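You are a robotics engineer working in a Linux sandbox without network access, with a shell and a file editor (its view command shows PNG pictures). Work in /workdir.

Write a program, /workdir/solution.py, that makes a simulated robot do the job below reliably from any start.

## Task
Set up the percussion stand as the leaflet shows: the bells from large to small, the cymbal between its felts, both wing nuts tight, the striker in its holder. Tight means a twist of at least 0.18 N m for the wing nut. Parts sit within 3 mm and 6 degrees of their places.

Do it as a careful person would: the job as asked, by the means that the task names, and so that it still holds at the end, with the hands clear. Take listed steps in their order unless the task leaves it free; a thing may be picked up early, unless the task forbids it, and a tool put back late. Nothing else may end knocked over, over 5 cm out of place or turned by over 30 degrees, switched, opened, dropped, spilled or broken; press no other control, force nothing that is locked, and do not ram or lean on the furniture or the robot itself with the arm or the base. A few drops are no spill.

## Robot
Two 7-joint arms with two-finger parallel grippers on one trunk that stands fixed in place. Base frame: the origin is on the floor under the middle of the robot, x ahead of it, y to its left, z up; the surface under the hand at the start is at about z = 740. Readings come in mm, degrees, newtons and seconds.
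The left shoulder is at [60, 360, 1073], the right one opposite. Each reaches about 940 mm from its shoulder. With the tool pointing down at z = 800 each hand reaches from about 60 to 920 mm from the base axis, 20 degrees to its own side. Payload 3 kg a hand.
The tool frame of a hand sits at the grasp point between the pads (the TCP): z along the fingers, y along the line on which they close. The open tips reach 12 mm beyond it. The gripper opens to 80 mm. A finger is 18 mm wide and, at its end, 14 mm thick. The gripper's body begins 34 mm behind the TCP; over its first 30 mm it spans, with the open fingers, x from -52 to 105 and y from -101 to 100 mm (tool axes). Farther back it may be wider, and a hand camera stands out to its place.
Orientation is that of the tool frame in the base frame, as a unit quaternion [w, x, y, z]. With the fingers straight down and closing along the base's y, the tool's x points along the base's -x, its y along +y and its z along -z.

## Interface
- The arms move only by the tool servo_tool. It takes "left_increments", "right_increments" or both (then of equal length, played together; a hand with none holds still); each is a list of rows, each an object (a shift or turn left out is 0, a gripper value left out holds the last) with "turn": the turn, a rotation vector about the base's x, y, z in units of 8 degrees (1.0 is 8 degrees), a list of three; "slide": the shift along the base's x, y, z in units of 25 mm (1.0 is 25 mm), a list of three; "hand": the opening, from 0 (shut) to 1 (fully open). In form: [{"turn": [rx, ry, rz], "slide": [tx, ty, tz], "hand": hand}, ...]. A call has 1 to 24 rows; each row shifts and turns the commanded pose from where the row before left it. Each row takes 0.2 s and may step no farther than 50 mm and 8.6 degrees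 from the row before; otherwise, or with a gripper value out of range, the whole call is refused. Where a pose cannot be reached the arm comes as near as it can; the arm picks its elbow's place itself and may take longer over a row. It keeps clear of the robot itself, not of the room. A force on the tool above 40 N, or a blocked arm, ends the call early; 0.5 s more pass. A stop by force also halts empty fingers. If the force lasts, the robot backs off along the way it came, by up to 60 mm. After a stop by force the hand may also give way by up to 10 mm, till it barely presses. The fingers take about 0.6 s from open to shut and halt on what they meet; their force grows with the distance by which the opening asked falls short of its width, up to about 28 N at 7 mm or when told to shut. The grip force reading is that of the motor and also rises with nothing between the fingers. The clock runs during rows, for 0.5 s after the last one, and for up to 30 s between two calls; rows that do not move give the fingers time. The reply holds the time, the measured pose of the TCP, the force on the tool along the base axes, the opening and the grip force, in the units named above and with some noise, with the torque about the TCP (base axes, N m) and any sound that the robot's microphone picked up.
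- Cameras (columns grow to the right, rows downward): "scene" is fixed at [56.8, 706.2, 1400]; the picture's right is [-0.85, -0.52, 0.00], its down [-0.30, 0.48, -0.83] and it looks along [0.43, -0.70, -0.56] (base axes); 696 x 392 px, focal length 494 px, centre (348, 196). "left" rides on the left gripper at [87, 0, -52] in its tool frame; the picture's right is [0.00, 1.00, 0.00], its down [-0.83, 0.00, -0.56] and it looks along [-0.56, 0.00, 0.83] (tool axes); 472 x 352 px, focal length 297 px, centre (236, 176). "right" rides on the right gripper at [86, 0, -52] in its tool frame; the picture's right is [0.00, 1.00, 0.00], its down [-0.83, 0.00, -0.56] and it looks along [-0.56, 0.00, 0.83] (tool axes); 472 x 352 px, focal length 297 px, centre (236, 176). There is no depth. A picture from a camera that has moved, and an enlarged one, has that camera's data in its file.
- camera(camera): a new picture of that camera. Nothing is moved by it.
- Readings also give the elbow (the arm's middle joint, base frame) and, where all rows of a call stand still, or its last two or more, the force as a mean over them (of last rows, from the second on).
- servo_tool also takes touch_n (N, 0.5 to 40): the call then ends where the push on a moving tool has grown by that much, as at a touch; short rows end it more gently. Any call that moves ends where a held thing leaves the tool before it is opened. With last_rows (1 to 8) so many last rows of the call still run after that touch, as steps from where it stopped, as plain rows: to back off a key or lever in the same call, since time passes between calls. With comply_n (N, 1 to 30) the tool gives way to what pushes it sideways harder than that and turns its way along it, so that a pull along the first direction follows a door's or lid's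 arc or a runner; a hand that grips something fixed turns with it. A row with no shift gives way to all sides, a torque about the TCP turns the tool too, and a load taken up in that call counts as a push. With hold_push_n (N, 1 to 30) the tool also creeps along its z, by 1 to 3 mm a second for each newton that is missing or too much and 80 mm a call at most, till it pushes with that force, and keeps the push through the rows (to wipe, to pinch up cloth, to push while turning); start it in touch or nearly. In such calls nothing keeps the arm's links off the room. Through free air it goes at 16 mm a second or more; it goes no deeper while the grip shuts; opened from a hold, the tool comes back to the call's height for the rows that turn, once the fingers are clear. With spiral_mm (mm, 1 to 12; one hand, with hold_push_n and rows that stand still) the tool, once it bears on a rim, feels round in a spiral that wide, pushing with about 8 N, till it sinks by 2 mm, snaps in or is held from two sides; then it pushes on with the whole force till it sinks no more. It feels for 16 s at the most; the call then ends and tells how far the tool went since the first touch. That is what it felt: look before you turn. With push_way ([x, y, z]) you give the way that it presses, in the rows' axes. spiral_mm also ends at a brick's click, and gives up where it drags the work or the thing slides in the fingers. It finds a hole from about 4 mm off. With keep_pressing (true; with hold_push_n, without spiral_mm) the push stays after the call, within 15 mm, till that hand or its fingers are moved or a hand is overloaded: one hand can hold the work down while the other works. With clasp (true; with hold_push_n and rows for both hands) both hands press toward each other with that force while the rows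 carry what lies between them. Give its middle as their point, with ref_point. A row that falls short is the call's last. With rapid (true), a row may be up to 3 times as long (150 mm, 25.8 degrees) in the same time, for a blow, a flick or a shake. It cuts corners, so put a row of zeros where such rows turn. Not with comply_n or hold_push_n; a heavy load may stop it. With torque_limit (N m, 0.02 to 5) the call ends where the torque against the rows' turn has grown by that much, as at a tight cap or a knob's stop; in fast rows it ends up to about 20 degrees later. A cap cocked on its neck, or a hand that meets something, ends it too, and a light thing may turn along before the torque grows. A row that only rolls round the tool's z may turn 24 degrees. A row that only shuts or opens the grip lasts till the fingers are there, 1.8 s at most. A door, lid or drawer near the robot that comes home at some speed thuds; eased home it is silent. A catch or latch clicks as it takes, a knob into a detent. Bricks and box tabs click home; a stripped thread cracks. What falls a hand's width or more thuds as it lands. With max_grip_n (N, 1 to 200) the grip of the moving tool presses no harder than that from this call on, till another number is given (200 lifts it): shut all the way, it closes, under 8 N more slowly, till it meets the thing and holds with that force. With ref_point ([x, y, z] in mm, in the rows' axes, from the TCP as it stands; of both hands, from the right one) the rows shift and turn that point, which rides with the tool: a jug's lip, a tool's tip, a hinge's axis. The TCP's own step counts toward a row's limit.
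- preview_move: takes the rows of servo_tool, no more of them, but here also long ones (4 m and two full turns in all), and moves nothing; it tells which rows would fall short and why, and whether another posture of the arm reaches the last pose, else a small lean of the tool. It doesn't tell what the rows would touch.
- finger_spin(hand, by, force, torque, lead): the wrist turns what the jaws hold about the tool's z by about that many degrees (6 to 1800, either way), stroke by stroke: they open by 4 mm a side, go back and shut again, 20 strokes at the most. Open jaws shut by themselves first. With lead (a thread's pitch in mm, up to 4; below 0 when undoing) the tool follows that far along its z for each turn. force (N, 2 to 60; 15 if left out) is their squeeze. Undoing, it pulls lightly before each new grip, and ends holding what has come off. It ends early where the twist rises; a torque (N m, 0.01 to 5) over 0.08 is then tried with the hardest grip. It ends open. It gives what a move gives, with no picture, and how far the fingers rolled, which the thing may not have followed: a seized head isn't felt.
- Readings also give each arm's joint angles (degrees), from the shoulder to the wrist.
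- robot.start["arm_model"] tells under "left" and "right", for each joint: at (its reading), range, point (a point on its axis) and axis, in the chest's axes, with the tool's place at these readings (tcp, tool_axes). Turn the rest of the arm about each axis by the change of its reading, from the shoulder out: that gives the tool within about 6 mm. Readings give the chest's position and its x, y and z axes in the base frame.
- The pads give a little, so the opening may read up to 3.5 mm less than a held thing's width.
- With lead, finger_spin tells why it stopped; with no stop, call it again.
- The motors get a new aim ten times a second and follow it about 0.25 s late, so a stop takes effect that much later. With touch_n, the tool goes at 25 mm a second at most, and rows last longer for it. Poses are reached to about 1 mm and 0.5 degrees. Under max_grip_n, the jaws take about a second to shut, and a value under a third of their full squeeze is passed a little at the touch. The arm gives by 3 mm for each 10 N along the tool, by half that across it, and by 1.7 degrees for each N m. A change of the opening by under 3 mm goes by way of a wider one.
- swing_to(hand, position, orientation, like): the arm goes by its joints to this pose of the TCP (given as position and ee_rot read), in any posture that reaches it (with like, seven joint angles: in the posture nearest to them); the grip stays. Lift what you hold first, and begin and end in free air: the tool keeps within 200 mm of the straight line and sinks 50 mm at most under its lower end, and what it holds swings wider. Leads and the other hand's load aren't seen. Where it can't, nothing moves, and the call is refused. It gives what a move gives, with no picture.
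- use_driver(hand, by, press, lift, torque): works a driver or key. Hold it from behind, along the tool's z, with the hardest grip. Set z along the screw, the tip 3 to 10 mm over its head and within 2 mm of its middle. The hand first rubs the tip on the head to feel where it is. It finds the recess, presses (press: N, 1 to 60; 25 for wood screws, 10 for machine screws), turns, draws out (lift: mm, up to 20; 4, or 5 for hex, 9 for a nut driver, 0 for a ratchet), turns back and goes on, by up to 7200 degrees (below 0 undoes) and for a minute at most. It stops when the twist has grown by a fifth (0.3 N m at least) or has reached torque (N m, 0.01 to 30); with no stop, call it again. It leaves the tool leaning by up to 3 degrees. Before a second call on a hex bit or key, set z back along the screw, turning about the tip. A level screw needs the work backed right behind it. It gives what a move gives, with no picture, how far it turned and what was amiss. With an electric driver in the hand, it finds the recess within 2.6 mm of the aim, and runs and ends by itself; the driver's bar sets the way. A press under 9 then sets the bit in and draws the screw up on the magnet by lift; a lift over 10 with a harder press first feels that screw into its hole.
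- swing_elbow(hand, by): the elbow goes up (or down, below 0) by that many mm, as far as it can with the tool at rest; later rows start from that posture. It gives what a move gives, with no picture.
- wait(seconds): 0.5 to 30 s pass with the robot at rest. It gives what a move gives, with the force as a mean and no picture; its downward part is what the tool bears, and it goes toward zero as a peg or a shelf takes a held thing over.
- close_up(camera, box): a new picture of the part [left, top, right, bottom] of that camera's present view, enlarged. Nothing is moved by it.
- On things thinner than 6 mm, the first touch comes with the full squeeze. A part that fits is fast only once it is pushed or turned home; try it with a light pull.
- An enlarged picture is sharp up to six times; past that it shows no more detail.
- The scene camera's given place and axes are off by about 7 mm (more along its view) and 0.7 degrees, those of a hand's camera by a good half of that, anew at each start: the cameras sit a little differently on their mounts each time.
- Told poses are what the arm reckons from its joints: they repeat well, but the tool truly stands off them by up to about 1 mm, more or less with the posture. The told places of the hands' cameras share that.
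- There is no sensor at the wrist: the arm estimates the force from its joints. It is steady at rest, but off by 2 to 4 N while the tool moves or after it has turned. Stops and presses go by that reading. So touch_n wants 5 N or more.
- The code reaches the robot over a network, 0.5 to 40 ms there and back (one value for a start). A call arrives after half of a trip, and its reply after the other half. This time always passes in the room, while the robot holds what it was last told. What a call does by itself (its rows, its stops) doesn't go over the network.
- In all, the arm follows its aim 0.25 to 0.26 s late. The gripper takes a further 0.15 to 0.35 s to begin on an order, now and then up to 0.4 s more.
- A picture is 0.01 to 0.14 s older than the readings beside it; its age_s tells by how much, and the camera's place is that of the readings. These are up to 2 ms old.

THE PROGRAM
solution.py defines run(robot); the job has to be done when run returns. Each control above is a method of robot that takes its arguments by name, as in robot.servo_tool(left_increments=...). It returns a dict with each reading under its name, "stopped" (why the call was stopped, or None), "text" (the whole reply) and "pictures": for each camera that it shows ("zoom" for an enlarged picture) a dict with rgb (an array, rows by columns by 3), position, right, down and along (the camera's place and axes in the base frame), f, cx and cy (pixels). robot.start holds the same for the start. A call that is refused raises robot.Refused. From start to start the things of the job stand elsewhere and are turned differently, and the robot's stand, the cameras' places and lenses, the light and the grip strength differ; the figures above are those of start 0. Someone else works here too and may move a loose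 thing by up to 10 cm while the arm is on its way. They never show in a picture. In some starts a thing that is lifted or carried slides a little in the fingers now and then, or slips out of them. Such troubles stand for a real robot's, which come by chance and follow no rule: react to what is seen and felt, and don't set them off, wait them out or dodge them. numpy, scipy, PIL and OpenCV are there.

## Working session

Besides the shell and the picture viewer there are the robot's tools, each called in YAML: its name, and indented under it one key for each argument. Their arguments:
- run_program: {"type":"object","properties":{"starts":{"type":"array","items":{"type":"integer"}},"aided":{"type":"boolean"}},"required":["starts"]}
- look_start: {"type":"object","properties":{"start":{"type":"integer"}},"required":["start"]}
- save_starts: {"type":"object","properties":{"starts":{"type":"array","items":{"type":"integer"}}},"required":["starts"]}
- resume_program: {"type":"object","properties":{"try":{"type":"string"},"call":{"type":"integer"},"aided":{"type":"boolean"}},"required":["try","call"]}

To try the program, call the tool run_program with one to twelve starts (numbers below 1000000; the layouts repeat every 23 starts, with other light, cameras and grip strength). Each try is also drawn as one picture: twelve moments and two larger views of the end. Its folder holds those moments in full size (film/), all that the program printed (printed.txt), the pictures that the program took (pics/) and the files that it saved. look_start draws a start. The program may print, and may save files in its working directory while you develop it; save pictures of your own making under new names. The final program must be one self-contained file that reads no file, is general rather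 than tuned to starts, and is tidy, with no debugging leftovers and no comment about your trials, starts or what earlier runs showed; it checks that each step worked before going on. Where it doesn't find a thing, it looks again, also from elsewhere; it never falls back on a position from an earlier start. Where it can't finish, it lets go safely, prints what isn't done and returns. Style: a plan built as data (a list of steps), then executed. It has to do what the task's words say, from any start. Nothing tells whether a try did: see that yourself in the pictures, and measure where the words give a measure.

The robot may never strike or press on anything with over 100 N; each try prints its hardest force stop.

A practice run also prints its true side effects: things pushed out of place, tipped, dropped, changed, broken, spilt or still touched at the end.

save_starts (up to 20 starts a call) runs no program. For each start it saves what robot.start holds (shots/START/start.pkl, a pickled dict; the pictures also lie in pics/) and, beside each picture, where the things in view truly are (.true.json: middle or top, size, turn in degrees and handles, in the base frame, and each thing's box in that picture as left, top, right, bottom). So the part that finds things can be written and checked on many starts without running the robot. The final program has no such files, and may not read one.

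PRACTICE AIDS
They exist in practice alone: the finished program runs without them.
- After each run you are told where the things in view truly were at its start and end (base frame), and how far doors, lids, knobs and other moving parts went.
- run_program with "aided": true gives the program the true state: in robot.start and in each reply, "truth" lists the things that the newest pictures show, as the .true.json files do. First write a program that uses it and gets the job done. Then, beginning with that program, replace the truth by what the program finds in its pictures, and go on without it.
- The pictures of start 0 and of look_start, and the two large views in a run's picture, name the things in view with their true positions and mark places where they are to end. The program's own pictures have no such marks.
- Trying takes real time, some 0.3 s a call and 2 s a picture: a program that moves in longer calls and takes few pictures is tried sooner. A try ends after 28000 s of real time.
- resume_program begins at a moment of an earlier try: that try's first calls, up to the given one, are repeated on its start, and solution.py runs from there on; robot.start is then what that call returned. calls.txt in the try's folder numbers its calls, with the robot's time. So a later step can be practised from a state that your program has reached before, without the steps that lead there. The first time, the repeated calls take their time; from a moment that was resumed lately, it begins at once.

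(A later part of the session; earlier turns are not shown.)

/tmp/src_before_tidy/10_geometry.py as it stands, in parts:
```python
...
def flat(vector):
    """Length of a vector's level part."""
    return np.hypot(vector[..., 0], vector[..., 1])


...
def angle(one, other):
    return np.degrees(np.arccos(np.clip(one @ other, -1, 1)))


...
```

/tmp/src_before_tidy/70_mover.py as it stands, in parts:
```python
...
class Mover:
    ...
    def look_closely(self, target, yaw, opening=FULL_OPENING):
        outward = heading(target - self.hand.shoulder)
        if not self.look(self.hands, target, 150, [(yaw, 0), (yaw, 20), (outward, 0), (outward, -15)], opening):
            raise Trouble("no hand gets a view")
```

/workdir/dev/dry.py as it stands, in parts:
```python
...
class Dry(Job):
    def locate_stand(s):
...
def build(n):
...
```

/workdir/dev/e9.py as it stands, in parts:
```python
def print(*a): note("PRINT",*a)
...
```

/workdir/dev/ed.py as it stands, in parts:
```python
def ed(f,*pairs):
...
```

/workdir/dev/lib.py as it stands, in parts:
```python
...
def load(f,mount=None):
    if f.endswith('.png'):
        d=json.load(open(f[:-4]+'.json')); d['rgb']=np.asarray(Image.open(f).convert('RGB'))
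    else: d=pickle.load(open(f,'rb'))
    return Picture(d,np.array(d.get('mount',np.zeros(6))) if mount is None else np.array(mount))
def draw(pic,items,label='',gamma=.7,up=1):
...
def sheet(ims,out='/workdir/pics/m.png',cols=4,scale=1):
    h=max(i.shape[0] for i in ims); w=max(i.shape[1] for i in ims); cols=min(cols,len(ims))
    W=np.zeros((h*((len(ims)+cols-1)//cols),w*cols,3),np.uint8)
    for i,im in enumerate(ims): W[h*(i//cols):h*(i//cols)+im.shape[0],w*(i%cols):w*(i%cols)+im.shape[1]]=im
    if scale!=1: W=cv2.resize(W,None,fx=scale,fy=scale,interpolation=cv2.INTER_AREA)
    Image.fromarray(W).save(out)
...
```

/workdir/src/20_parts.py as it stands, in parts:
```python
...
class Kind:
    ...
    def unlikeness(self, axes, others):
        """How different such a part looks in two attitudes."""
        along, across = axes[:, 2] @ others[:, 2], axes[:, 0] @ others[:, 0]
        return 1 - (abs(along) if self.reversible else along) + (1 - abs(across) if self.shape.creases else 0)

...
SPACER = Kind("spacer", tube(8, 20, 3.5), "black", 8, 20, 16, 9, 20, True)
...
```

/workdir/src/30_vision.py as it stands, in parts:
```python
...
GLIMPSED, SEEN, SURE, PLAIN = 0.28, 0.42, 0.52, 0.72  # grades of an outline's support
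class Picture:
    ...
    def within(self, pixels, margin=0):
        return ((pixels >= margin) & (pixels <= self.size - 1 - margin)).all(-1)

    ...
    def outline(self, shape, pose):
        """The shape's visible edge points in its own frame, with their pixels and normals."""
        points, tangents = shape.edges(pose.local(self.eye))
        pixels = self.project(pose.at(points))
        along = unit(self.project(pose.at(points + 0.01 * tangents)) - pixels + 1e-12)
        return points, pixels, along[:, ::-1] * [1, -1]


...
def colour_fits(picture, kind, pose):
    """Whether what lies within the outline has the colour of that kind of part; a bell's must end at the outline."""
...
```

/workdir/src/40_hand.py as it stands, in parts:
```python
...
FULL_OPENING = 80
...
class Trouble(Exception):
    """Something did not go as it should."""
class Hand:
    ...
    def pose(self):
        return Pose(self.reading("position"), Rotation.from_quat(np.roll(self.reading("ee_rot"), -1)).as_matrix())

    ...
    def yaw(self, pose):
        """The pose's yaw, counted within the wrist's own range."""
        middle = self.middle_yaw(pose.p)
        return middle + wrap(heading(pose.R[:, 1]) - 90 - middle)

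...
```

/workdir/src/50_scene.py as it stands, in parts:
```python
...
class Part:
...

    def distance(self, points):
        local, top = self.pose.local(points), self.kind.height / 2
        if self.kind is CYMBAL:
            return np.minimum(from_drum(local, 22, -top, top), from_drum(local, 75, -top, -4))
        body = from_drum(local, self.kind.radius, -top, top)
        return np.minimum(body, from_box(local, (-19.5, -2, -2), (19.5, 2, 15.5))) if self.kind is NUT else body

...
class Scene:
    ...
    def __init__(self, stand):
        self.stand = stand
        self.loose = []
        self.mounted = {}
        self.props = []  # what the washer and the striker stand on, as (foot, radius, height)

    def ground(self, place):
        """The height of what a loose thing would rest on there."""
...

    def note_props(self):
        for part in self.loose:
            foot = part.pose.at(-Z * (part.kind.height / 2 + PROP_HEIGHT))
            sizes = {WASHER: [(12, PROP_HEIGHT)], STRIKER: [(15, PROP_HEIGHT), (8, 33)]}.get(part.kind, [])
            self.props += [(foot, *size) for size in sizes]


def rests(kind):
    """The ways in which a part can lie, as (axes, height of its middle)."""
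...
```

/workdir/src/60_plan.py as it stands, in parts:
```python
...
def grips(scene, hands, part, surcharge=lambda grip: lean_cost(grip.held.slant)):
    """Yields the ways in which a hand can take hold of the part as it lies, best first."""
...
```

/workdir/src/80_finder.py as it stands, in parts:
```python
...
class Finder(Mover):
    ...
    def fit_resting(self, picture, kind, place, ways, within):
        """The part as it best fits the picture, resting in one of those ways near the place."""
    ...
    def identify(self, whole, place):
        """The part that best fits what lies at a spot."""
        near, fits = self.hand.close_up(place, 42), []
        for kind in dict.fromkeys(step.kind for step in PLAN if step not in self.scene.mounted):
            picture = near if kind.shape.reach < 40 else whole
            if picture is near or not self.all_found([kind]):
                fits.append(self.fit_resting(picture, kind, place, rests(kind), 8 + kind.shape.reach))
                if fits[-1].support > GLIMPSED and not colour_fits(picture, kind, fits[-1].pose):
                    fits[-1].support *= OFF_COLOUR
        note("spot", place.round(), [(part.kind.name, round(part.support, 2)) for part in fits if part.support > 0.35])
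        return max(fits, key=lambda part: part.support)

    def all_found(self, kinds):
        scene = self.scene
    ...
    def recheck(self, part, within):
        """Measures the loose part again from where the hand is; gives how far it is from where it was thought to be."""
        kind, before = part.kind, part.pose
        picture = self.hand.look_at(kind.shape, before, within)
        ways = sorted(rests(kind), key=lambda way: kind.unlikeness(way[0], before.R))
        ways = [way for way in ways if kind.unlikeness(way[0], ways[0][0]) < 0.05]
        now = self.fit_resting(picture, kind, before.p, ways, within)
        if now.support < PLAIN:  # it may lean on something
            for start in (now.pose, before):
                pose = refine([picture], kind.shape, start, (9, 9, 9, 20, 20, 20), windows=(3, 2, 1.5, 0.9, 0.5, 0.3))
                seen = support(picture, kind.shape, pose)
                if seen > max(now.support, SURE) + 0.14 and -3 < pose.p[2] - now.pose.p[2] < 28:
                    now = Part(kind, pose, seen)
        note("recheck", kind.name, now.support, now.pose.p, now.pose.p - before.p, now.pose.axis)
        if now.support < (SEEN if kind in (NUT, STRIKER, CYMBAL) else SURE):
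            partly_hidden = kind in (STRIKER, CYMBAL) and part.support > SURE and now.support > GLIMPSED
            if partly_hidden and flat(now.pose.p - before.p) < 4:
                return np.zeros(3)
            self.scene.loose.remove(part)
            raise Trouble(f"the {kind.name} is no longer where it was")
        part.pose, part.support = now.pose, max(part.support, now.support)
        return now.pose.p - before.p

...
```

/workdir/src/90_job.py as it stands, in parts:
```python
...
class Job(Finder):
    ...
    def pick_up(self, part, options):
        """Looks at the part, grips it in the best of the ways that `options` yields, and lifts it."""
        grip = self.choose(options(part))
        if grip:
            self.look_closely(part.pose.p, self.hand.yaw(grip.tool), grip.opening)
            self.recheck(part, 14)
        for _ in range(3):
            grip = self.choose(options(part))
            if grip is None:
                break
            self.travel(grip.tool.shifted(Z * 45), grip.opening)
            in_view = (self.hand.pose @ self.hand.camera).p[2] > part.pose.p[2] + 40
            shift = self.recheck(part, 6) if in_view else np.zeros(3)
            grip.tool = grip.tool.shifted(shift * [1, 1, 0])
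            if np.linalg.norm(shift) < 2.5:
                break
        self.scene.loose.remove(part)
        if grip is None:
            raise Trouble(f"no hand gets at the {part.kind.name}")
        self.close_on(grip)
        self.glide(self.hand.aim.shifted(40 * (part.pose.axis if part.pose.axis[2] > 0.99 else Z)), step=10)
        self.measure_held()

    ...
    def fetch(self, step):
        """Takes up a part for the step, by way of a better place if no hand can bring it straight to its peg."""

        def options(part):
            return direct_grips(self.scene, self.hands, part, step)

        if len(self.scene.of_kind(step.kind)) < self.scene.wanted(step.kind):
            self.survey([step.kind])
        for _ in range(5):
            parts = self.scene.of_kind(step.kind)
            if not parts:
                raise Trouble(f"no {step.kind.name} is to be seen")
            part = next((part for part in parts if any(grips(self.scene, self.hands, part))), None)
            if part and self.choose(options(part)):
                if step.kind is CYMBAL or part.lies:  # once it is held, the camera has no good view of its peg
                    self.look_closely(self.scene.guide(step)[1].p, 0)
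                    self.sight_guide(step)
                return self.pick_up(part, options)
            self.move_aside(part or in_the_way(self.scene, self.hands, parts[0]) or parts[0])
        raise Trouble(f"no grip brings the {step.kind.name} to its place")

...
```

```bash
cd /workdir; cat dev/lib.py dev/dbg.py dev/quick.py dev/full.py; sed -n 440,540p runs/033_start11004/calls.txt | awk '{printf "%s:%s:%s ",$1,$2,$4}'; echo; ls runs/033_start11004/pics | grep png | tail -70 | tr '\n' ' '
```

```text
import glob, pickle, json, sys, time
from PIL import Image
for _f in sorted(glob.glob('/workdir/src/[0-9]*.py')):
    exec(compile(open(_f).read(),_f,'exec'))
np.set_printoptions(suppress=True,precision=2,linewidth=200,legacy='1.25')
def load(f,mount=None):
    if f.endswith('.png'):
        d=json.load(open(f[:-4]+'.json')); d['rgb']=np.asarray(Image.open(f).convert('RGB'))
    else: d=pickle.load(open(f,'rb'))
    return Picture(d,np.array(d.get('mount',np.zeros(6))) if mount is None else np.array(mount))
def draw(pic,items,label='',gamma=.7,up=1):
    im=(255*(pic.rgb/255)**gamma).astype(np.uint8)
    im=cv2.resize(im,None,fx=up,fy=up,interpolation=cv2.INTER_CUBIC)
    for k,(shape,pose) in enumerate(items):
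        for u,v in (pic.outline(shape,pose)[1]+.5)*up-.5:
            if abs(u)<5000 and abs(v)<5000: cv2.circle(im,(int(u*16),int(v*16)),12,[(0,255,0),(255,0,255),(0,255,255)][k%3],-1,cv2.LINE_AA,4)
    im=np.ascontiguousarray(im[::-1,::-1])
    for i,l in enumerate(label.split('\n')): cv2.putText(im,l,(3,13+14*i),0,.45,(255,255,0),1,cv2.LINE_AA)
    return im
def sheet(ims,out='/workdir/pics/m.png',cols=4,scale=1):
    h=max(i.shape[0] for i in ims); w=max(i.shape[1] for i in ims); cols=min(cols,len(ims))
    W=np.zeros((h*((len(ims)+cols-1)//cols),w*cols,3),np.uint8)
    for i,im in enumerate(ims): W[h*(i//cols):h*(i//cols)+im.shape[0],w*(i%cols):w*(i%cols)+im.shape[1]]=im
    if scale!=1: W=cv2.resize(W,None,fx=scale,fy=scale,interpolation=cv2.INTER_AREA)
    Image.fromarray(W).save(out)
def note(*a): print(*[f'{x:.2f}' if isinstance(x, float) else x for x in a])
TINT=[]

# ---- development harness
import pickle, os, time as _time
np.set_printoptions(suppress=True, precision=2, linewidth=200, legacy='1.25')
TAG = ['']
class Spy:
    def __init__(s, robot):
        s.r = robot; s.start = robot.start; s.Refused = robot.Refused; s.n = 0; s.last = dict(robot.start); s.truth = robot.start.get('truth'); s.hands = {}
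        s.log = open('log.txt', 'w')
    def __getattr__(s, name):
        def f(**k):
            s.n += 1
            r = getattr(s.r, name)(**k)
            if r.get('truth'): s.truth = r['truth']
            if 'left_position' in r: s.last = r
            extra = [x for x in r['text'].split('\n') if not x.startswith(('left_', 'right_', 'chest', 'time', 'left joints', 'right joints'))]
            h = 'left' if 'left_increments' in k or k.get('hand') == 'left' else 'right' if 'right_increments' in k or k.get('hand') == 'right' else None
            line = f"{s.n} {name} { {a: (len(b) if 'incr' in a else b) for a, b in k.items()} }"
            if h and 'left_position' in r:
                line += f" t={r['time']} p={r[h+'_position']} o={r[h+'_opening']} g={r[h+'_grip_force']} F={r[h+'_ft_force']} T={r[h+'_wrist_torque']} J={[int(j) for j in r[h+'_joint angles']]}"
            if name not in ('camera', 'close_up'): line += f" {extra}"
            s.log.write(line + '\n'); s.log.flush()
            for p in r.get('pictures', {}).values():
                d = dict(p); h = k['camera']; d['truth'] = s.truth; d['side'] = h; d['tag'] = TAG[0]
                if h != 'scene':
                    d['tcp'] = s.last[h + '_position']; d['quat'] = np.roll(s.last[h + '_ee_rot'], -1); d['open'] = s.last[h + '_opening']
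                    if h in s.hands: d['mount'] = s.hands[h].mount.copy()
                pickle.dump(d, open(f'{s.n:04d}.pkl', 'wb'))
            return r
        return f
SPY = []
def note(*a):
    s = SPY[0]; s.log.write(f'# {s.n} ' + ' '.join(f'{x:.2f}' if isinstance(x, float) else str(x) for x in a) + '\n'); s.log.flush()

def save_state(job):
    sc=job.scene
    pickle.dump(dict(h=[(h.mount,h.bias,h.aim.p,h.aim.R) for h in (job.left,job.right)],stand=(sc.stand.p,sc.stand.R),props=sc.props,active=int(job.hand is job.right),
        loose=[(p.kind.name,p.pose.p,p.pose.R) for p in sc.loose],mounted=[PLAN.index(s) for s in sc.mounted],
        held=job.held and (job.held.kind.name,job.held.pose.p,job.held.pose.R)),open(f'state{SPY[0].n}.pk','wb'))
def load_state(robot,b):
    robot=Spy(robot); SPY.append(robot); job=Job(robot); robot.hands={h.side:h for h in job.hands}
    d=pickle.loads(b); K={s.kind.name:s.kind for s in PLAN}
    for h,(m,bi,p,R) in zip((job.left,job.right),d['h']):
        h.mount,h.bias=m,bi
        if p is not None: h.aim=Pose(p,R)
    sc=job.scene=Scene(Pose(*d['stand'])); sc.props=d.get('props',[]); job.hand=None if d['active'] is None else (job.left,job.right)[d['active']]
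    sc.loose=[Part(K[n],Pose(p,R)) for n,p,R in d['loose']]
    for i in d['mounted']: sc.mounted[PLAN[i]]=Part(PLAN[i].kind,sc.seat(PLAN[i]))
    if d['held']: job.held=Part(K[d['held'][0]],Pose(*d['held'][1:]))
    return job
def quiet(f):
    def g(robot):
        try: f(robot)
        except Exception as e:
            import traceback; note('CRASH',' | '.join(l.strip() for l in traceback.format_exc().split('\n')[-8:] if '^^' not in l))
    return g

_run=run; _co=Job.carry_out; _init=Job.__init__
def _co2(job,step):
    note('cpu',_time.process_time(),_time.strftime('%H:%M:%S')); save_state(job); _co(job,step)
def _init2(job,robot):
    _init(job,robot); robot.hands={h.side:h for h in job.hands}
Job.carry_out=_co2; Job.__init__=_init2
@quiet
def run(robot):
    robot=Spy(robot); SPY.append(robot); _run(robot)
def print(*a): note("PRINT",*a)
440:584.9:servo_tool 441:586.2:servo_tool 442:587.4:servo_tool 443:588.5:servo_tool 444:589.4:servo_tool 445:591.3:servo_tool 446:592.4:wait 447:592.4:close_up 448:598.2:preview_move 449:600.7:servo_tool 450:601.7:wait 451:601.8:close_up 452:603.0:wait 453:603.7:servo_tool 454:607.8:servo_tool 455:608.7:swing_to 456:611.9:servo_tool 457:612.9:wait 458:612.9:camera 459:613.0:close_up 460:613.0:close_up 461:613.1:close_up 462:613.1:close_up 463:613.2:close_up 464:614.4:close_up 465:615.9:close_up 466:617.0:close_up 467:618.7:close_up 468:619.9:close_up 469:620.9:close_up 470:622.0:close_up 471:623.2:close_up 472:624.3:close_up 473:625.4:close_up 474:626.2:close_up 475:627.6:close_up 476:628.7:close_up 477:633.4:servo_tool 478:634.1:swing_to 479:637.9:servo_tool 480:638.9:wait 481:638.9:camera 482:638.9:close_up 483:639.0:close_up 484:639.1:close_up 485:639.2:close_up 486:639.2:close_up 487:645.6:preview_move 488:647.2:preview_move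 489:650.5:servo_tool 490:651.6:wait 491:651.6:close_up 492:653.9:preview_move 493:655.5:servo_tool 494:655.5:close_up 495:658.1:servo_tool 496:659.3:servo_tool 497:660.6:servo_tool 498:660.6:close_up 499:660.8:preview_move 500:665.1:servo_tool 501:666.1:wait 502:666.1:close_up 503:666.2:close_up 504:667.5:servo_tool 505:668.4:servo_tool 506:672.5:servo_tool 507:673.6:servo_tool 508:674.6:servo_tool 509:676.7:servo_tool 510:677.7:wait 511:677.8:close_up 512:678.6:preview_move 513:678.9:preview_move 514:681.8:servo_tool 515:682.9:wait 516:682.9:close_up 517:683.2:preview_move 518:684.8:servo_tool 519:684.8:close_up 520:685.6:servo_tool 521:688.1:servo_tool 522:689.8:servo_tool 523:691.1:servo_tool 524:691.1:close_up 525:691.2:close_up 526:691.3:preview_move 527:694.8:servo_tool 528:695.9:wait 529:695.9:close_up 530:696.0:close_up 531:696.1:close_up 532:698.1:servo_tool 533:699.0:servo_tool 534:699.9:servo_tool 535:700.6:servo_tool 536:703.4:servo_tool 537:704.5:servo_tool 538:705.4:servo_tool 539:707.3:servo_tool 540:708.4:wait 
497_zoom.png 504_right.png 505_zoom.png 506_zoom.png 507_zoom.png 508_zoom.png 509_zoom.png 510_zoom.png 511_zoom.png 512_zoom.png 513_zoom.png 514_zoom.png 515_zoom.png 516_zoom.png 517_zoom.png 518_zoom.png 520_zoom.png 521_zoom.png 522_zoom.png 523_zoom.png 528_left.png 529_zoom.png 530_zoom.png 531_zoom.png 532_zoom.png 533_zoom.png 538_zoom.png 541_zoom.png 546_zoom.png 550_zoom.png 551_zoom.png 559_zoom.png 564_zoom.png 567_zoom.png 572_zoom.png 573_zoom.png 578_zoom.png 579_zoom.png 580_zoom.png 590_zoom.png 595_left.png 596_zoom.png 597_zoom.png 598_zoom.png 599_zoom.png 600_zoom.png 605_left.png 606_zoom.png 607_zoom.png 608_zoom.png 609_zoom.png 610_zoom.png 616_left.png 617_zoom.png 618_zoom.png 619_zoom.png 620_zoom.png 621_zoom.png 626_left.png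 627_zoom.png 628_zoom.png 629_zoom.png 630_zoom.png 631_zoom.png 636_left.png 637_zoom.png 638_zoom.png 639_zoom.png 640_zoom.png 641_zoom.png 
```

```bash
cd /workdir; cat src/70_mover.py; cd dev; timeout 500 python dry.py "[10]"
```

```text
# ---------------------------------------------------------------- getting about


class Mover:
    """Moves one hand at a time over the scene."""

    def __init__(self, robot):
        readings = dict(robot.start)
        self.robot = robot
        self.left, self.right = (Hand(robot, side, readings) for side in ("left", "right"))
        self.hand = None  # the hand at work
        self.held = None
        self.scene = None

    @property
    def hands(self):
        """Both hands, the one at work first."""
        return [self.right, self.left] if self.hand is self.right else [self.left, self.right]

    @property
    def ceiling(self):
        """The height above which nothing of the kit stands."""
        mounted = self.scene.mounted if self.scene else ()
        return TABLE_Z + (180 if any(step.kind is NUT for step in mounted) else 168)

    def use(self, hand):
        """Puts that hand to work in an easy posture, and parks the other."""
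        if self.hand is not hand:
            self.hand = self.right if hand is self.left else self.left
            self.park()
            self.hand = hand
        if hand.contorted:
            self.park()

    def park(self):
        hand = self.hand
        aside = Pose(hand.shoulder + [350, 190 * hand.sign, 30], tool_axes(25 * hand.sign))
        self.glide(*self.route(aside), step=45)
        hand.unwind()
        self.arrive(aside, 1.5)

    def route(self, goal):
        """Up, across and down to the goal, over everything that stands on the board."""
        hand = self.hand
        bulk = np.vstack([hand_points(hand.opening), *([self.held.skin()] if self.held else [])])
        hang = max(-(bulk @ pose.R[2]).min() for pose in [hand.aim, *hand.path(hand.aim, [goal], 100, 15)])
        ends = [Pose([*pose.p[:2], max(pose.p[2], self.ceiling + hang)], pose.R) for pose in (hand.aim, goal)]
        return [*ends, goal]

    def travel(self, goal, opening=None):
        hand = self.hand
        up, *onward = self.route(goal)
        if opening is not None and up.p[2] > hand.aim.p[2] + 1:
            self.glide(up, step=45)
        self.glide(up, *onward, step=30 if self.held else 45, opening=opening)
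        self.arrive(goal, 2.5)

    def arrive(self, goal, within):
        """Makes up for what the hand is off the goal after a move through free air."""
        hand = self.hand
        off = np.linalg.norm(hand.pose.p - goal.p)
        if off > within or np.linalg.norm(turn_between(hand.pose.R, goal.R)) > 0.9:
            note("resync", hand.pose.p - goal.p, turn_between(hand.pose.R, goal.R))
            hand.aim = hand.pose
            if off > 7:
                raise Trouble("the arm fell short")
            self.glide(goal)

    def glide(self, *goals, **options):
        """A move on which nothing should be met."""
        if not self.hand.move(*goals, **options):
            raise Trouble(f"a move ended early ({self.hand.readings['stopped']})")

    def can_travel(self, goal):
        return self.hand.can_follow(self.hand.path(self.hand.aim, self.route(goal), 90, 25))

    def viewpoint(self, hand, target, distance, axes, slant):
        """A pose in free air that shows the target from at least that distance, or None."""
        for away in range(distance, distance + 200, 10):
            tool = hand.facing(target, away, axes, slant)
            points = tool.at(hand_points(FULL_OPENING))
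            if hand.reaches(tool) and points[:, 2].min() > self.ceiling:
                if not self.scene or self.scene.from_fixtures(points) > 25:
                    return tool
        return None

    def look(self, hands, target, distance, attitudes, opening=FULL_OPENING, slant=(0, -0.15)):
        """Turns a camera on the target in the first (yaw, pitch) that a hand reaches; tells whether one does."""
        for hand, attitude in itertools.product(hands, attitudes):
            tool = self.viewpoint(hand, target, distance, tool_axes(*attitude), slant)
            if tool:
                self.use(hand)
                self.travel(tool, opening)
                hand.rest()
                return True
        return False

    def overlook(self, hands, target, yaw=0):
        return self.look(hands, target, 420, [(yaw, pitch) for pitch in (26, 18, 10, 2, -6)])

    def look_closely(self, target, yaw, opening=FULL_OPENING):
        outward = heading(target - self.hand.shoulder)
        if not self.look(self.hands, target, 150, [(yaw, 0), (yaw, 20), (outward, 0), (outward, -15)], opening):
            raise Trouble("no hand gets a view")

10 18 73s 599 find1 cal10 cal11 sv1111111 | R L R6 L L35 set down spacer p55 z1.0 L R R13 set down wing nut p13 z1.0 R L
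```

```bash
cd /workdir/dev; ls ../runs/033_start11004/pics | grep png | sed -n '/^48/,/^50/p' | tr '\n' ' '; python - <<'E'
from lib import *
R='../runs/033_start11004/pics/'
fs=sorted(glob.glob(R+'*.png'))
sel=[f for f in fs if int(f[len(R):][:3]) in (492,493,494,495,496,497,528,538,541,590,595,636)]
ims=[draw(load(f),[],f[len(R):]+'\n'+str(load(f).eye.round())) for f in sel]
sheet(ims,cols=3,scale=.9)
E
```

```text
(no output)
```

View /workdir/pics/m.png

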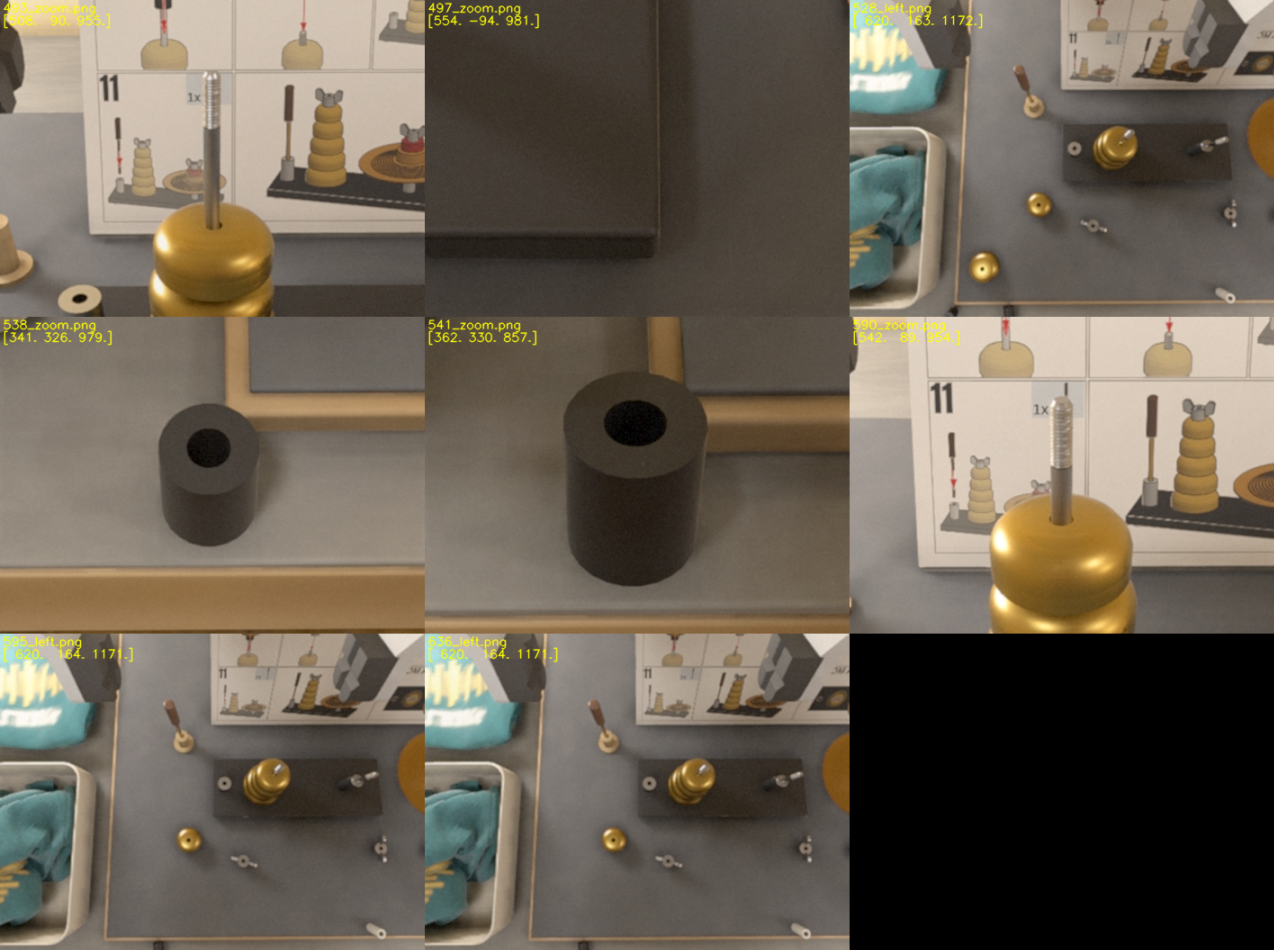

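```bash
cd /workdir; cat src/30_vision.py; sed -n '1,400p' src/40_hand.py | grep -n "def close_up" -A48
```

```text
# ---------------------------------------------------------------- pictures

GLIMPSED, SEEN, SURE, PLAIN = 0.28, 0.42, 0.52, 0.72  # grades of an outline's support


class Picture:
    """A picture with its camera, corrected by `mount` (a turn and a shift in the camera's axes)."""

    def __init__(self, data, mount):
        self.data = data
        self.rgb = np.asarray(data["rgb"], np.float32)
        self.size = np.array(self.rgb.shape[1::-1])
        self.f = data["f"]
        self.centre = np.array([data["cx"], data["cy"]]) - 0.5
        self.fields = {}
        self.remount(mount)

    def remount(self, mount):
        told = unit(np.array([self.data[name] for name in ("right", "down", "along")], float))
        self.axes = turn(mount[:3]) @ told
        self.eye = np.array(self.data["position"], float) + mount[3:] @ told

    def depth(self, points):
        return (points - self.eye) @ self.axes[2]

    def project(self, points):
        seen = (points - self.eye) @ self.axes.T
        return self.centre + self.f * seen[..., :2] / np.maximum(seen[..., 2:], 1)

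    def on_level(self, pixels, z):
        """Where the rays of these pixels meet the level at height z."""
        rays = ((pixels - self.centre) / self.f) @ self.axes[:2] + self.axes[2]
        return self.eye + rays * (z - self.eye[2]) / np.minimum(rays[..., 2:], -1e-3)

    def within(self, pixels, margin=0):
        return ((pixels >= margin) & (pixels <= self.size - 1 - margin)).all(-1)

    def sample(self, pixels, image=None):
        grid = np.asarray(pixels, np.float32).reshape(len(pixels), -1, 2)
        image = self.rgb if image is None else image
        values = cv2.remap(image, grid, None, cv2.INTER_LINEAR, borderMode=cv2.BORDER_REPLICATE)
        return values.reshape(np.shape(pixels)[:-1] + image.shape[2:])

    def field(self, scale):
        """Edge directions as (cos, sin) of the doubled angle, with a length near 1 on clear edges."""
        if scale not in self.fields:
            small = cv2.resize(self.rgb, None, fx=1 / scale, fy=1 / scale, interpolation=cv2.INTER_AREA)
            tone = np.log(cv2.GaussianBlur(small, (0, 0), 0.8) + 25)
            gx, gy = (cv2.Scharr(tone, -1, dx, 1 - dx, scale=1 / 32) for dx in (1, 0))
            xx, yy, xy = (cv2.GaussianBlur(g.mean(2), (0, 0), 0.7) for g in (gx * gx, gy * gy, gx * gy))
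            grain = 6 * np.percentile(xx + yy, 25) + 1e-5
            glare = 0.08 * cv2.dilate(xx + yy, np.ones((5, 5)))
            self.fields[scale] = np.dstack([xx - yy, 2 * xy]) / (xx + yy + grain + glare)[..., None]
        return self.fields[scale]

    def scale_for(self, shape, pose, pixels):
        """The reduction at which the shape's body has about that radius."""
        radius = max(wall[:, 0].max() for wall in shape.walls)
        return int(np.clip(round(self.f * min(radius, 14) / self.depth(pose.p) / pixels), 1, 8))

    def outline(self, shape, pose):
        """The shape's visible edge points in its own frame, with their pixels and normals."""
        points, tangents = shape.edges(pose.local(self.eye))
        pixels = self.project(pose.at(points))
        along = unit(self.project(pose.at(points + 0.01 * tangents)) - pixels + 1e-12)
        return points, pixels, along[:, ::-1] * [1, -1]


def doubled(normals):
    return np.c_[normals[:, 0] ** 2 - normals[:, 1] ** 2, 2 * normals[:, 0] * normals[:, 1]]


def support(picture, shape, pose):
    """How much of the shape's outline the picture shows, from 0 to about 0.9."""
    _, pixels, normals = picture.outline(shape, pose)
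    inside = picture.within(pixels)
    scale = picture.scale_for(shape, pose, 24)
    found = picture.sample((pixels + 0.5) / scale - 0.5, picture.field(scale))
    return float((found * doubled(normals))[inside].sum() / max(inside.sum(), 0.7 * len(inside)))


def sweep(picture, shape, pose, within):
    """Slides the outline over the picture; gives the best score and its pose.

    `within` is how far it may go: one length, or one sideways and one up and down.
    """
    scale = picture.scale_for(shape, pose, 11)
    field = picture.field(scale)
    _, pixels, normals = picture.outline(shape, pose)
    step = picture.depth(pose.p) * scale / picture.f
    span = min(int(np.max(within) / step) + 1, max(field.shape))
    padded = np.pad(np.moveaxis(field, 2, 0), ((0, 0), (2 * span, 2 * span), (2 * span, 2 * span)))
    cells = np.rint((pixels + 0.5) / scale - 0.5).astype(int) + span
    side = 2 * span + 1
    inside = ((cells >= 0) & (cells <= np.array(padded.shape[:0:-1]) - side)).all(1)
    patches = sliding_window_view(padded, (side, side), axis=(1, 2))[:, cells[inside, 1], cells[inside, 0]]
    scores = np.tensordot(doubled(normals)[inside].T.astype(np.float32), patches, 2)
    scores[:, np.abs(np.arange(side) - span) > np.min(within) / step + 1] = -np.inf
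    v, u = np.unravel_index(scores.argmax(), scores.shape)
    return scores[v, u] / len(cells), pose.shifted(np.array([u - span, v - span]) * step @ picture.axes[:2])


def onto_level(picture, pose, z):
    """The pose moved along its line of sight to height z."""
    return Pose(picture.on_level(picture.project(pose.p), z), pose.R)


def nearest_edges(picture, shape, pose, window):
    """For each outline point, the edge found within `window` mm along its normal."""
    points, pixels, normals = picture.outline(shape, pose)
    span = max(2.0, window * picture.f / picture.depth(pose.p))
    steps = np.arange(-np.ceil(span) - 2, np.ceil(span) + 2.1, 0.5)
    lines = pixels[:, None] + steps[:, None] * normals[:, None]
    aside = (normals[:, ::-1] * [1, -1])[:, None]
    profile = np.mean([picture.sample(lines + k * aside) for k in (-1.5, -0.5, 0.5, 1.5)], axis=0)
    slope = np.linalg.norm(gaussian_filter1d(profile, 1.6, axis=1, order=1, mode="nearest"), axis=2)
    before, middle, after = slope[:, :-2], slope[:, 1:-1], slope[:, 2:]
    merit = np.sqrt(middle) * ((middle > before) & (middle >= after)) * np.exp(-(steps[1:-1] / span) ** 2)
    best = np.arange(len(points)), merit.argmax(1)
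    bend = np.minimum(before[best] - 2 * middle[best] + after[best], -1e-6)
    offset = steps[1:-1][best[1]] + 0.25 * (before[best] - after[best]) / bend
    keep = (merit[best] > 0) & picture.within(pixels, 2)
    weight = middle[best] / (middle[best] + 1.5)
    return points[keep], (pixels + offset[:, None] * normals)[keep], normals[keep], weight[keep]


def refine(pictures, shape, pose, freedom, frame=np.eye(3), windows=(1.5, 0.9, 0.5, 0.3)):
    """Fits the pose to the edges in the pictures.

    `freedom` tells how far it may stray: three shifts and three turns along the axes of `frame`.
    """
    freedom = np.array(freedom, float)

    def posed(change):
        return Pose(pose.p + frame @ change[:3], turn(frame @ change[3:]) @ pose.R)

    def misfit(change):
        trial = posed(change)
        parts = [change / freedom]
        for picture, (points, edges, normals, weight) in matches:
            off = ((picture.project(trial.at(points)) - edges) * normals).sum(1)
            soft = max(0.5, 0.25 * window * picture.f / picture.depth(pose.p))
            parts.append(0.5 * weight * np.sign(off) * soft * np.sqrt(np.log1p((off / soft) ** 2)))
        return np.concatenate(parts)

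    change = np.zeros(6)
    for window in windows:
        matches = [(picture, nearest_edges(picture, shape, posed(change), window)) for picture in pictures]
        change = change + least_squares(lambda more: misfit(change + more), np.zeros(6), max_nfev=12).x
    return posed(change)


def fit_mount(pictures, poses):
    """The camera correction under which pictures of one thing agree, its place, and the gaps left."""
    seen = [picture.axes @ (pose.p - picture.eye) for picture, pose in zip(pictures, poses)]

    def gaps(unknown):
        for picture, spot in zip(pictures, seen):
            picture.remount(unknown[:6])
            gap, sight = picture.axes @ (unknown[6:] - picture.eye) - spot, unit(spot)
            yield gap - 0.7 * sight * (gap @ sight)

    def misfit(unknown):
        return np.concatenate([*gaps(unknown), unknown[:3] / 5, unknown[3:6] / 50])

    unknown = least_squares(misfit, np.r_[np.zeros(6), poses[0].p], loss="soft_l1", f_scale=0.4).x
    return unknown[:6], unknown[6:], np.linalg.norm(list(gaps(unknown)), axis=1)


def busy_spots(picture, z):
    """Places on the level z where edges of many directions meet, as (strength, place)."""
    field = picture.field(1)
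    blur = 7 * picture.f / picture.depth(picture.on_level(picture.size / 2, z))
    strength = cv2.GaussianBlur(np.linalg.norm(field, axis=2) ** 2, (0, 0), blur)
    straight = cv2.GaussianBlur(field * np.linalg.norm(field, axis=2, keepdims=True), (0, 0), blur)
    busy = strength - np.linalg.norm(straight, axis=2)
    peaks = (busy == cv2.dilate(busy, np.ones((int(2 * blur),) * 2))) & (busy > np.median(busy) + 0.015)
    return [(busy[v, u], picture.on_level(np.array([u, v]), z)) for v, u in np.argwhere(peaks)]


def colour_fits(picture, kind, pose):
    """Whether what lies within the outline has the colour of that kind of part; a bell's must end at the outline."""
    points, pixels, _ = picture.outline(kind.shape, pose)
    hull = cv2.convexHull(np.rint(pixels[flat(points) < kind.radius + 1]).astype(np.int32))
    inside = cv2.fillConvexPoly(np.zeros(picture.rgb.shape[:2], np.uint8), hull, 1)
    away = cv2.distanceTransform(1 - inside, cv2.DIST_L2, 3) - cv2.distanceTransform(inside, cv2.DIST_L2, 3)
    away = np.clip(away, -1e4, 1e4) * picture.depth(pose.p) / picture.f
    body, ground, edge, fringe = zones = [picture.rgb[(away > low) & (away < high)] + 3
                                          for low, high in ((-99, 0), (1, 8), (-2.6, 0), (0, 2.6))]
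    if min(map(len, zones)) == 0:
        return False
    red, green, blue = np.median(body, axis=0)
    if red > 1.7 * blue:
        spills = kind in BELLS and np.median(edge[:, 2] / edge[:, 0]) > 0.6 * np.median(fringe[:, 2] / fringe[:, 0])
        return kind.colour == ("red" if green - blue < 0.25 * (red - blue) else "brass") and not spills
    shade, light = np.percentile(body.sum(1), (30, 85)) / np.median(ground.sum(1))
    return kind.colour == "black" and shade < 1.05 or kind.colour == "pale" and light > 1.1


def match(picture, shape, poses, within, freedom, frame=np.eye(3), level=False):
    """The best fit of the shape near any of the poses, as (support, pose). With `level`, it keeps their height."""
    swept = sorted(((*sweep(picture, shape, pose, within), pose) for pose in poses), key=lambda entry: -entry[0])
    fits = [onto_level(picture, found, given.p[2]) if level else found for _, found, given in swept[:2]]
    if swept[0][0] > 0.2:
        fits = [refine([picture], shape, start, freedom, frame) for start in (*fits, poses[0])[:2]]
    return max(((support(picture, shape, pose), pose) for pose in fits), key=lambda fit: fit[0])

138:    def close_up(self, points, margin):
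139-        """An enlarged picture of the points with `margin` mm around them."""
140-        size = self.lens.size
141-        around = margin * np.array([X, -X, Y, -Y]) @ (self.pose @ self.camera).R.T
142-        pixels = self.pixels(np.reshape(points, (-1, 1, 3)) + around).reshape(-1, 2)
143-        low, high = np.clip(pixels.min(0), 0, size), np.clip(pixels.max(0), 0, size)
144-        half = size / 2 * np.clip(((high - low) / size).max(), 1 / 6, 1)
145-        middle = np.clip((low + high) / 2, half, size - half)
146-        return self.enlarged([*(middle - half), *(middle + half)])
147-
148-    def look_at(self, shape, pose, margin):
149-        return self.close_up(pose.at(shape.edges(pose.local((self.pose @ self.camera).p))[0]), margin)
150-
151-    def facing(self, target, distance, axes, slant=(0, 0)):
152-        """The tool pose that shows the target from that distance, `slant` off the picture's middle."""
153-        return Pose(target - axes @ self.camera.at(unit(np.r_[slant, 1.0]) * distance), axes)
154-
155-    def stretch(self, pose):
156-        """Distance from the shoulder to the wrist, and the wrist's roll from the middle of its range."""
157-        back = pose.p - 207 * pose.axis - self.shoulder
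158-        along = back @ pose.axis
159-        across = back - along * pose.axis
160-        roll = wrap(heading(across @ pose.R) - 180 + 45 * self.sign)
161-        return np.hypot(along, np.linalg.norm(across) - 88), roll
162-
163-    def wrist(self, pose):
164-        """Points round the wrist's housings, behind the gripper."""
165-        across = unit(np.cross(pose.axis, (self.shoulder - pose.p) * [1, 1, 0]))
166-        return Pose(pose.p, np.c_[np.cross(across, pose.axis), across, pose.axis]).at(WRIST)
167-
168-    def reaches(self, pose):
169-        span, roll = self.stretch(pose)
170-        return 222 < span < 708 and abs(roll) < 152
171-
```

```bash
cd /workdir/dev; cat > t13.py <<'E'
from dry import *
rb,job=build(10); job.locate_stand(); sc=job.scene
print(sc.stand.p)
R='../runs/033_start11004/pics/'
ims=[]
job.hand=job.left
for n in (600,610,621):
    pic=load(R+f'{n}_zoom.png')
    place=np.array([455,249,758.])
    p=job.fit_resting(pic,SPACER,place,rests(SPACER),8+SPACER.shape.reach)
    print(p.support,p.pose.p,p.pose.axis, [ (g.hand.side,g.tool.p) for g in itertools.islice(grips(sc,job.hands,p),2)])
    ims.append(draw(pic,[(SPACER.shape,p.pose)]))
sheet(ims)
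for q in job.parts:
    if q.kind is SPACER:
        gs=list(grips(sc,job.hands,q))
        print(q.pose.p,q.pose.axis,len(gs),[(g.hand.side,g.tool.p,round(angle(g.tool.axis,-Z)),g.play) for g in gs[:3]])
E
python t13.py
```

```text
[690.  40. 748.]
0.5440570147122813 [451.96 240.44 748.  ] [-0.  1.  0.] []
0.5479104443378718 [451.96 240.33 747.99] [0. 1. 0.] []
0.5524535814781565 [451.97 240.29 747.99] [-0.  1.  0.] []
[573.  26. 758.] [0. 0. 1.] 1960 [('left', array([573.,  26., 767.]), 0, 16), ('left', array([573.,  26., 767.]), 0, 16), ('left', array([573.,  26., 767.]), 0, 16)]
[452. 333. 750.] [0. 0. 1.] 488 [('left', array([452., 333., 759.]), 0, 16), ('left', array([452., 333., 759.]), 0, 8), ('left', array([452., 333., 759.]), 10, 16)]
[769. -59. 758.] [0. 0. 1.] 102 [('right', array([769., -59., 767.]), 6, 16), ('right', array([769., -59., 767.]), 6, 16), ('right', array([769., -59., 767.]), 6, 16)]
[612.  14. 758.] [0. 0. 1.] 1124 [('left', array([612.,  14., 767.]), 0, 16), ('left', array([612.,  14., 767.]), 0, 16), ('left', array([612.,  14., 767.]), 0, 16)]
[453. 249. 747.] [0.99 0.14 0.  ] 326 [('left', array([449.04, 248.44, 755.99]), 35, 16), ('left', array([449.04, 248.44, 756.89]), 30, 16), ('left', array([445.08, 247.89, 755.99]), 35, 16)]
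```

View /workdir/pics/m.png

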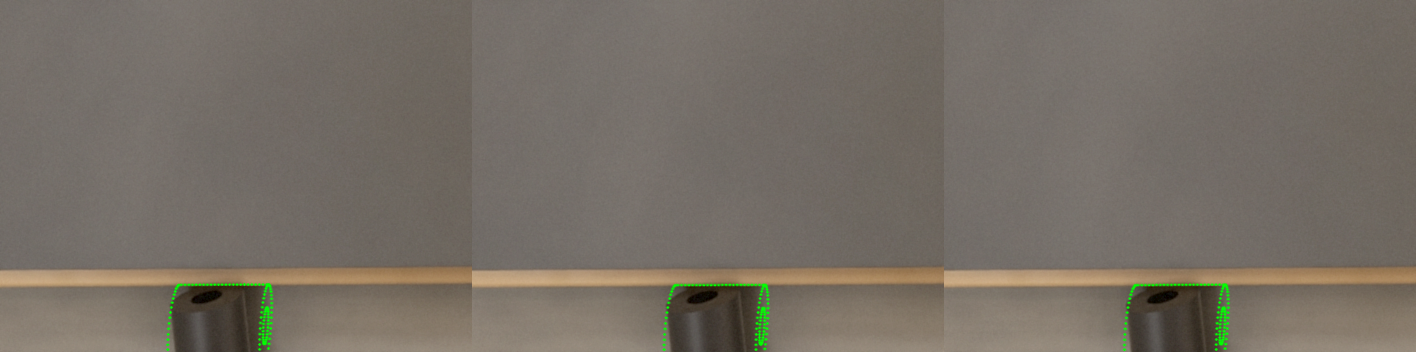

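```bash
cd /workdir/dev; cat ed.py; python - <<'E'
from ed import ed
ed('30','GLIMPSED, SEEN, SURE, PLAIN = 0.28, 0.42, 0.52, 0.72  #','GLIMPSED, SEEN, DOUBTFUL, SURE, PLAIN = 0.28, 0.42, 0.5, 0.52, 0.72  #')
ed('50','''        self.props = []  # what the washer and the striker stand on, as (foot, radius, height)
''','''        self.props = []  # what the washer and the striker stand on, as (foot, radius, height)
        self.dismissed = []  # places of sightings that led to nothing
''',
('''    def note_props(self):''','''    def dismiss(self, part):
        self.loose.remove(part)
        self.dismissed.append(part.pose.p)

    def note_props(self):'''),
('''    def distance(self, points):
        local, top''','''    def doubt(self):
        self.support = min(self.support, DOUBTFUL)

    def distance(self, points):
        local, top'''))
ed('80','''        return max(fits, key=lambda part: part.support)

    def all_found''','''        part = max(fits, key=lambda part: part.support)
        cut_off = whole.within(whole.outline(part.kind.shape, part.pose)[1]).mean() < 0.9
        if cut_off or any(flat(part.pose.p - other) < 10 for other in self.scene.dismissed):
            part.doubt()
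        return part

    def all_found'''.replace('XXX',''),
('''        ways = [way for way in ways if kind.unlikeness(way[0], ways[0][0]) < 0.05]
        now = self.fit_resting(picture, kind, before.p, ways, within)
''','''        alike = [way for way in ways if kind.unlikeness(way[0], ways[0][0]) < 0.05]
        now = self.fit_resting(picture, kind, before.p, alike, within)
        if now.support < PLAIN and len(alike) < len(ways):
            turned = self.fit_resting(picture, kind, before.p, ways, within)
            if turned.support > max(now.support + 0.08, SURE) and colour_fits(picture, kind, turned.pose):
                now = turned
'''),
('''            self.scene.loose.remove(part)
            raise Trouble(f"the {kind.name} is no longer''','''            self.scene.dismiss(part)
            raise Trouble(f"the {kind.name} is no longer'''))
ed('90','''        if grip:
            self.look_closely(part.pose.p, self.hand.yaw(grip.tool), grip.opening)
            self.recheck(part, 14)
''','''        yaw, opening = (self.hand.yaw(grip.tool), grip.opening) if grip else (0, FULL_OPENING)
        self.look_closely(part.pose.p, yaw, opening)
        self.recheck(part, 14)
''',
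('''        self.scene.loose.remove(part)
        if grip is None:
            raise Trouble(f"no hand gets at the {part.kind.name}")
''','''        if grip is None:
            self.scene.dismiss(part)
            raise Trouble(f"no hand gets at the {part.kind.name}")
        self.scene.loose.remove(part)
'''),
('''            if not parts:
                raise''','''            if not parts:
                for other in self.scene.loose:  # it may have been taken for one of these
                    other.doubt()
                raise'''))
E
cd ..; grep -n "doubt\|dismiss" src/*.py | cut -c1-150; grep -n "stop\|force" runs/033_start7020/calls.txt runs/029_start6083/calls.txt | head; cat runs/033_start7020/printed.txt runs/029_start6083/printed.txt
```

```text
def ed(f,*pairs):
    import glob
    f=glob.glob(f'/workdir/src/{f}*')[0]; s=open(f).read()
    for old,new in zip(pairs[::2],pairs[1::2]):
        if isinstance(old,tuple):
            a=s.index(old[0]); b=len(s) if old[1] is None else s.index(old[1],a); s=s[:a]+new+s[b:]
        else:
            assert s.count(old)==1,(s.count(old),old); s=s.replace(old,new)
    open(f,'w').write(s)
Setback: the fingers missed the 48 mm bell.
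The stand is set up.
Setback: a move ended early (stopped in row 5 (left hand): the held thing left the tool; the commanded pose is now the measured one).
The stand is set up.Traceback (most recent call last):
  File "<stdin>", line 3, in <module>
  File "/workdir/dev/ed.py", line 6, in ed
    a=s.index(old[0]); b=len(s) if old[1] is None else s.index(old[1],a); s=s[:a]+new+s[b:]
                                                       ~~~~~~~^^^^^^^^^^
ValueError: substring not found
```

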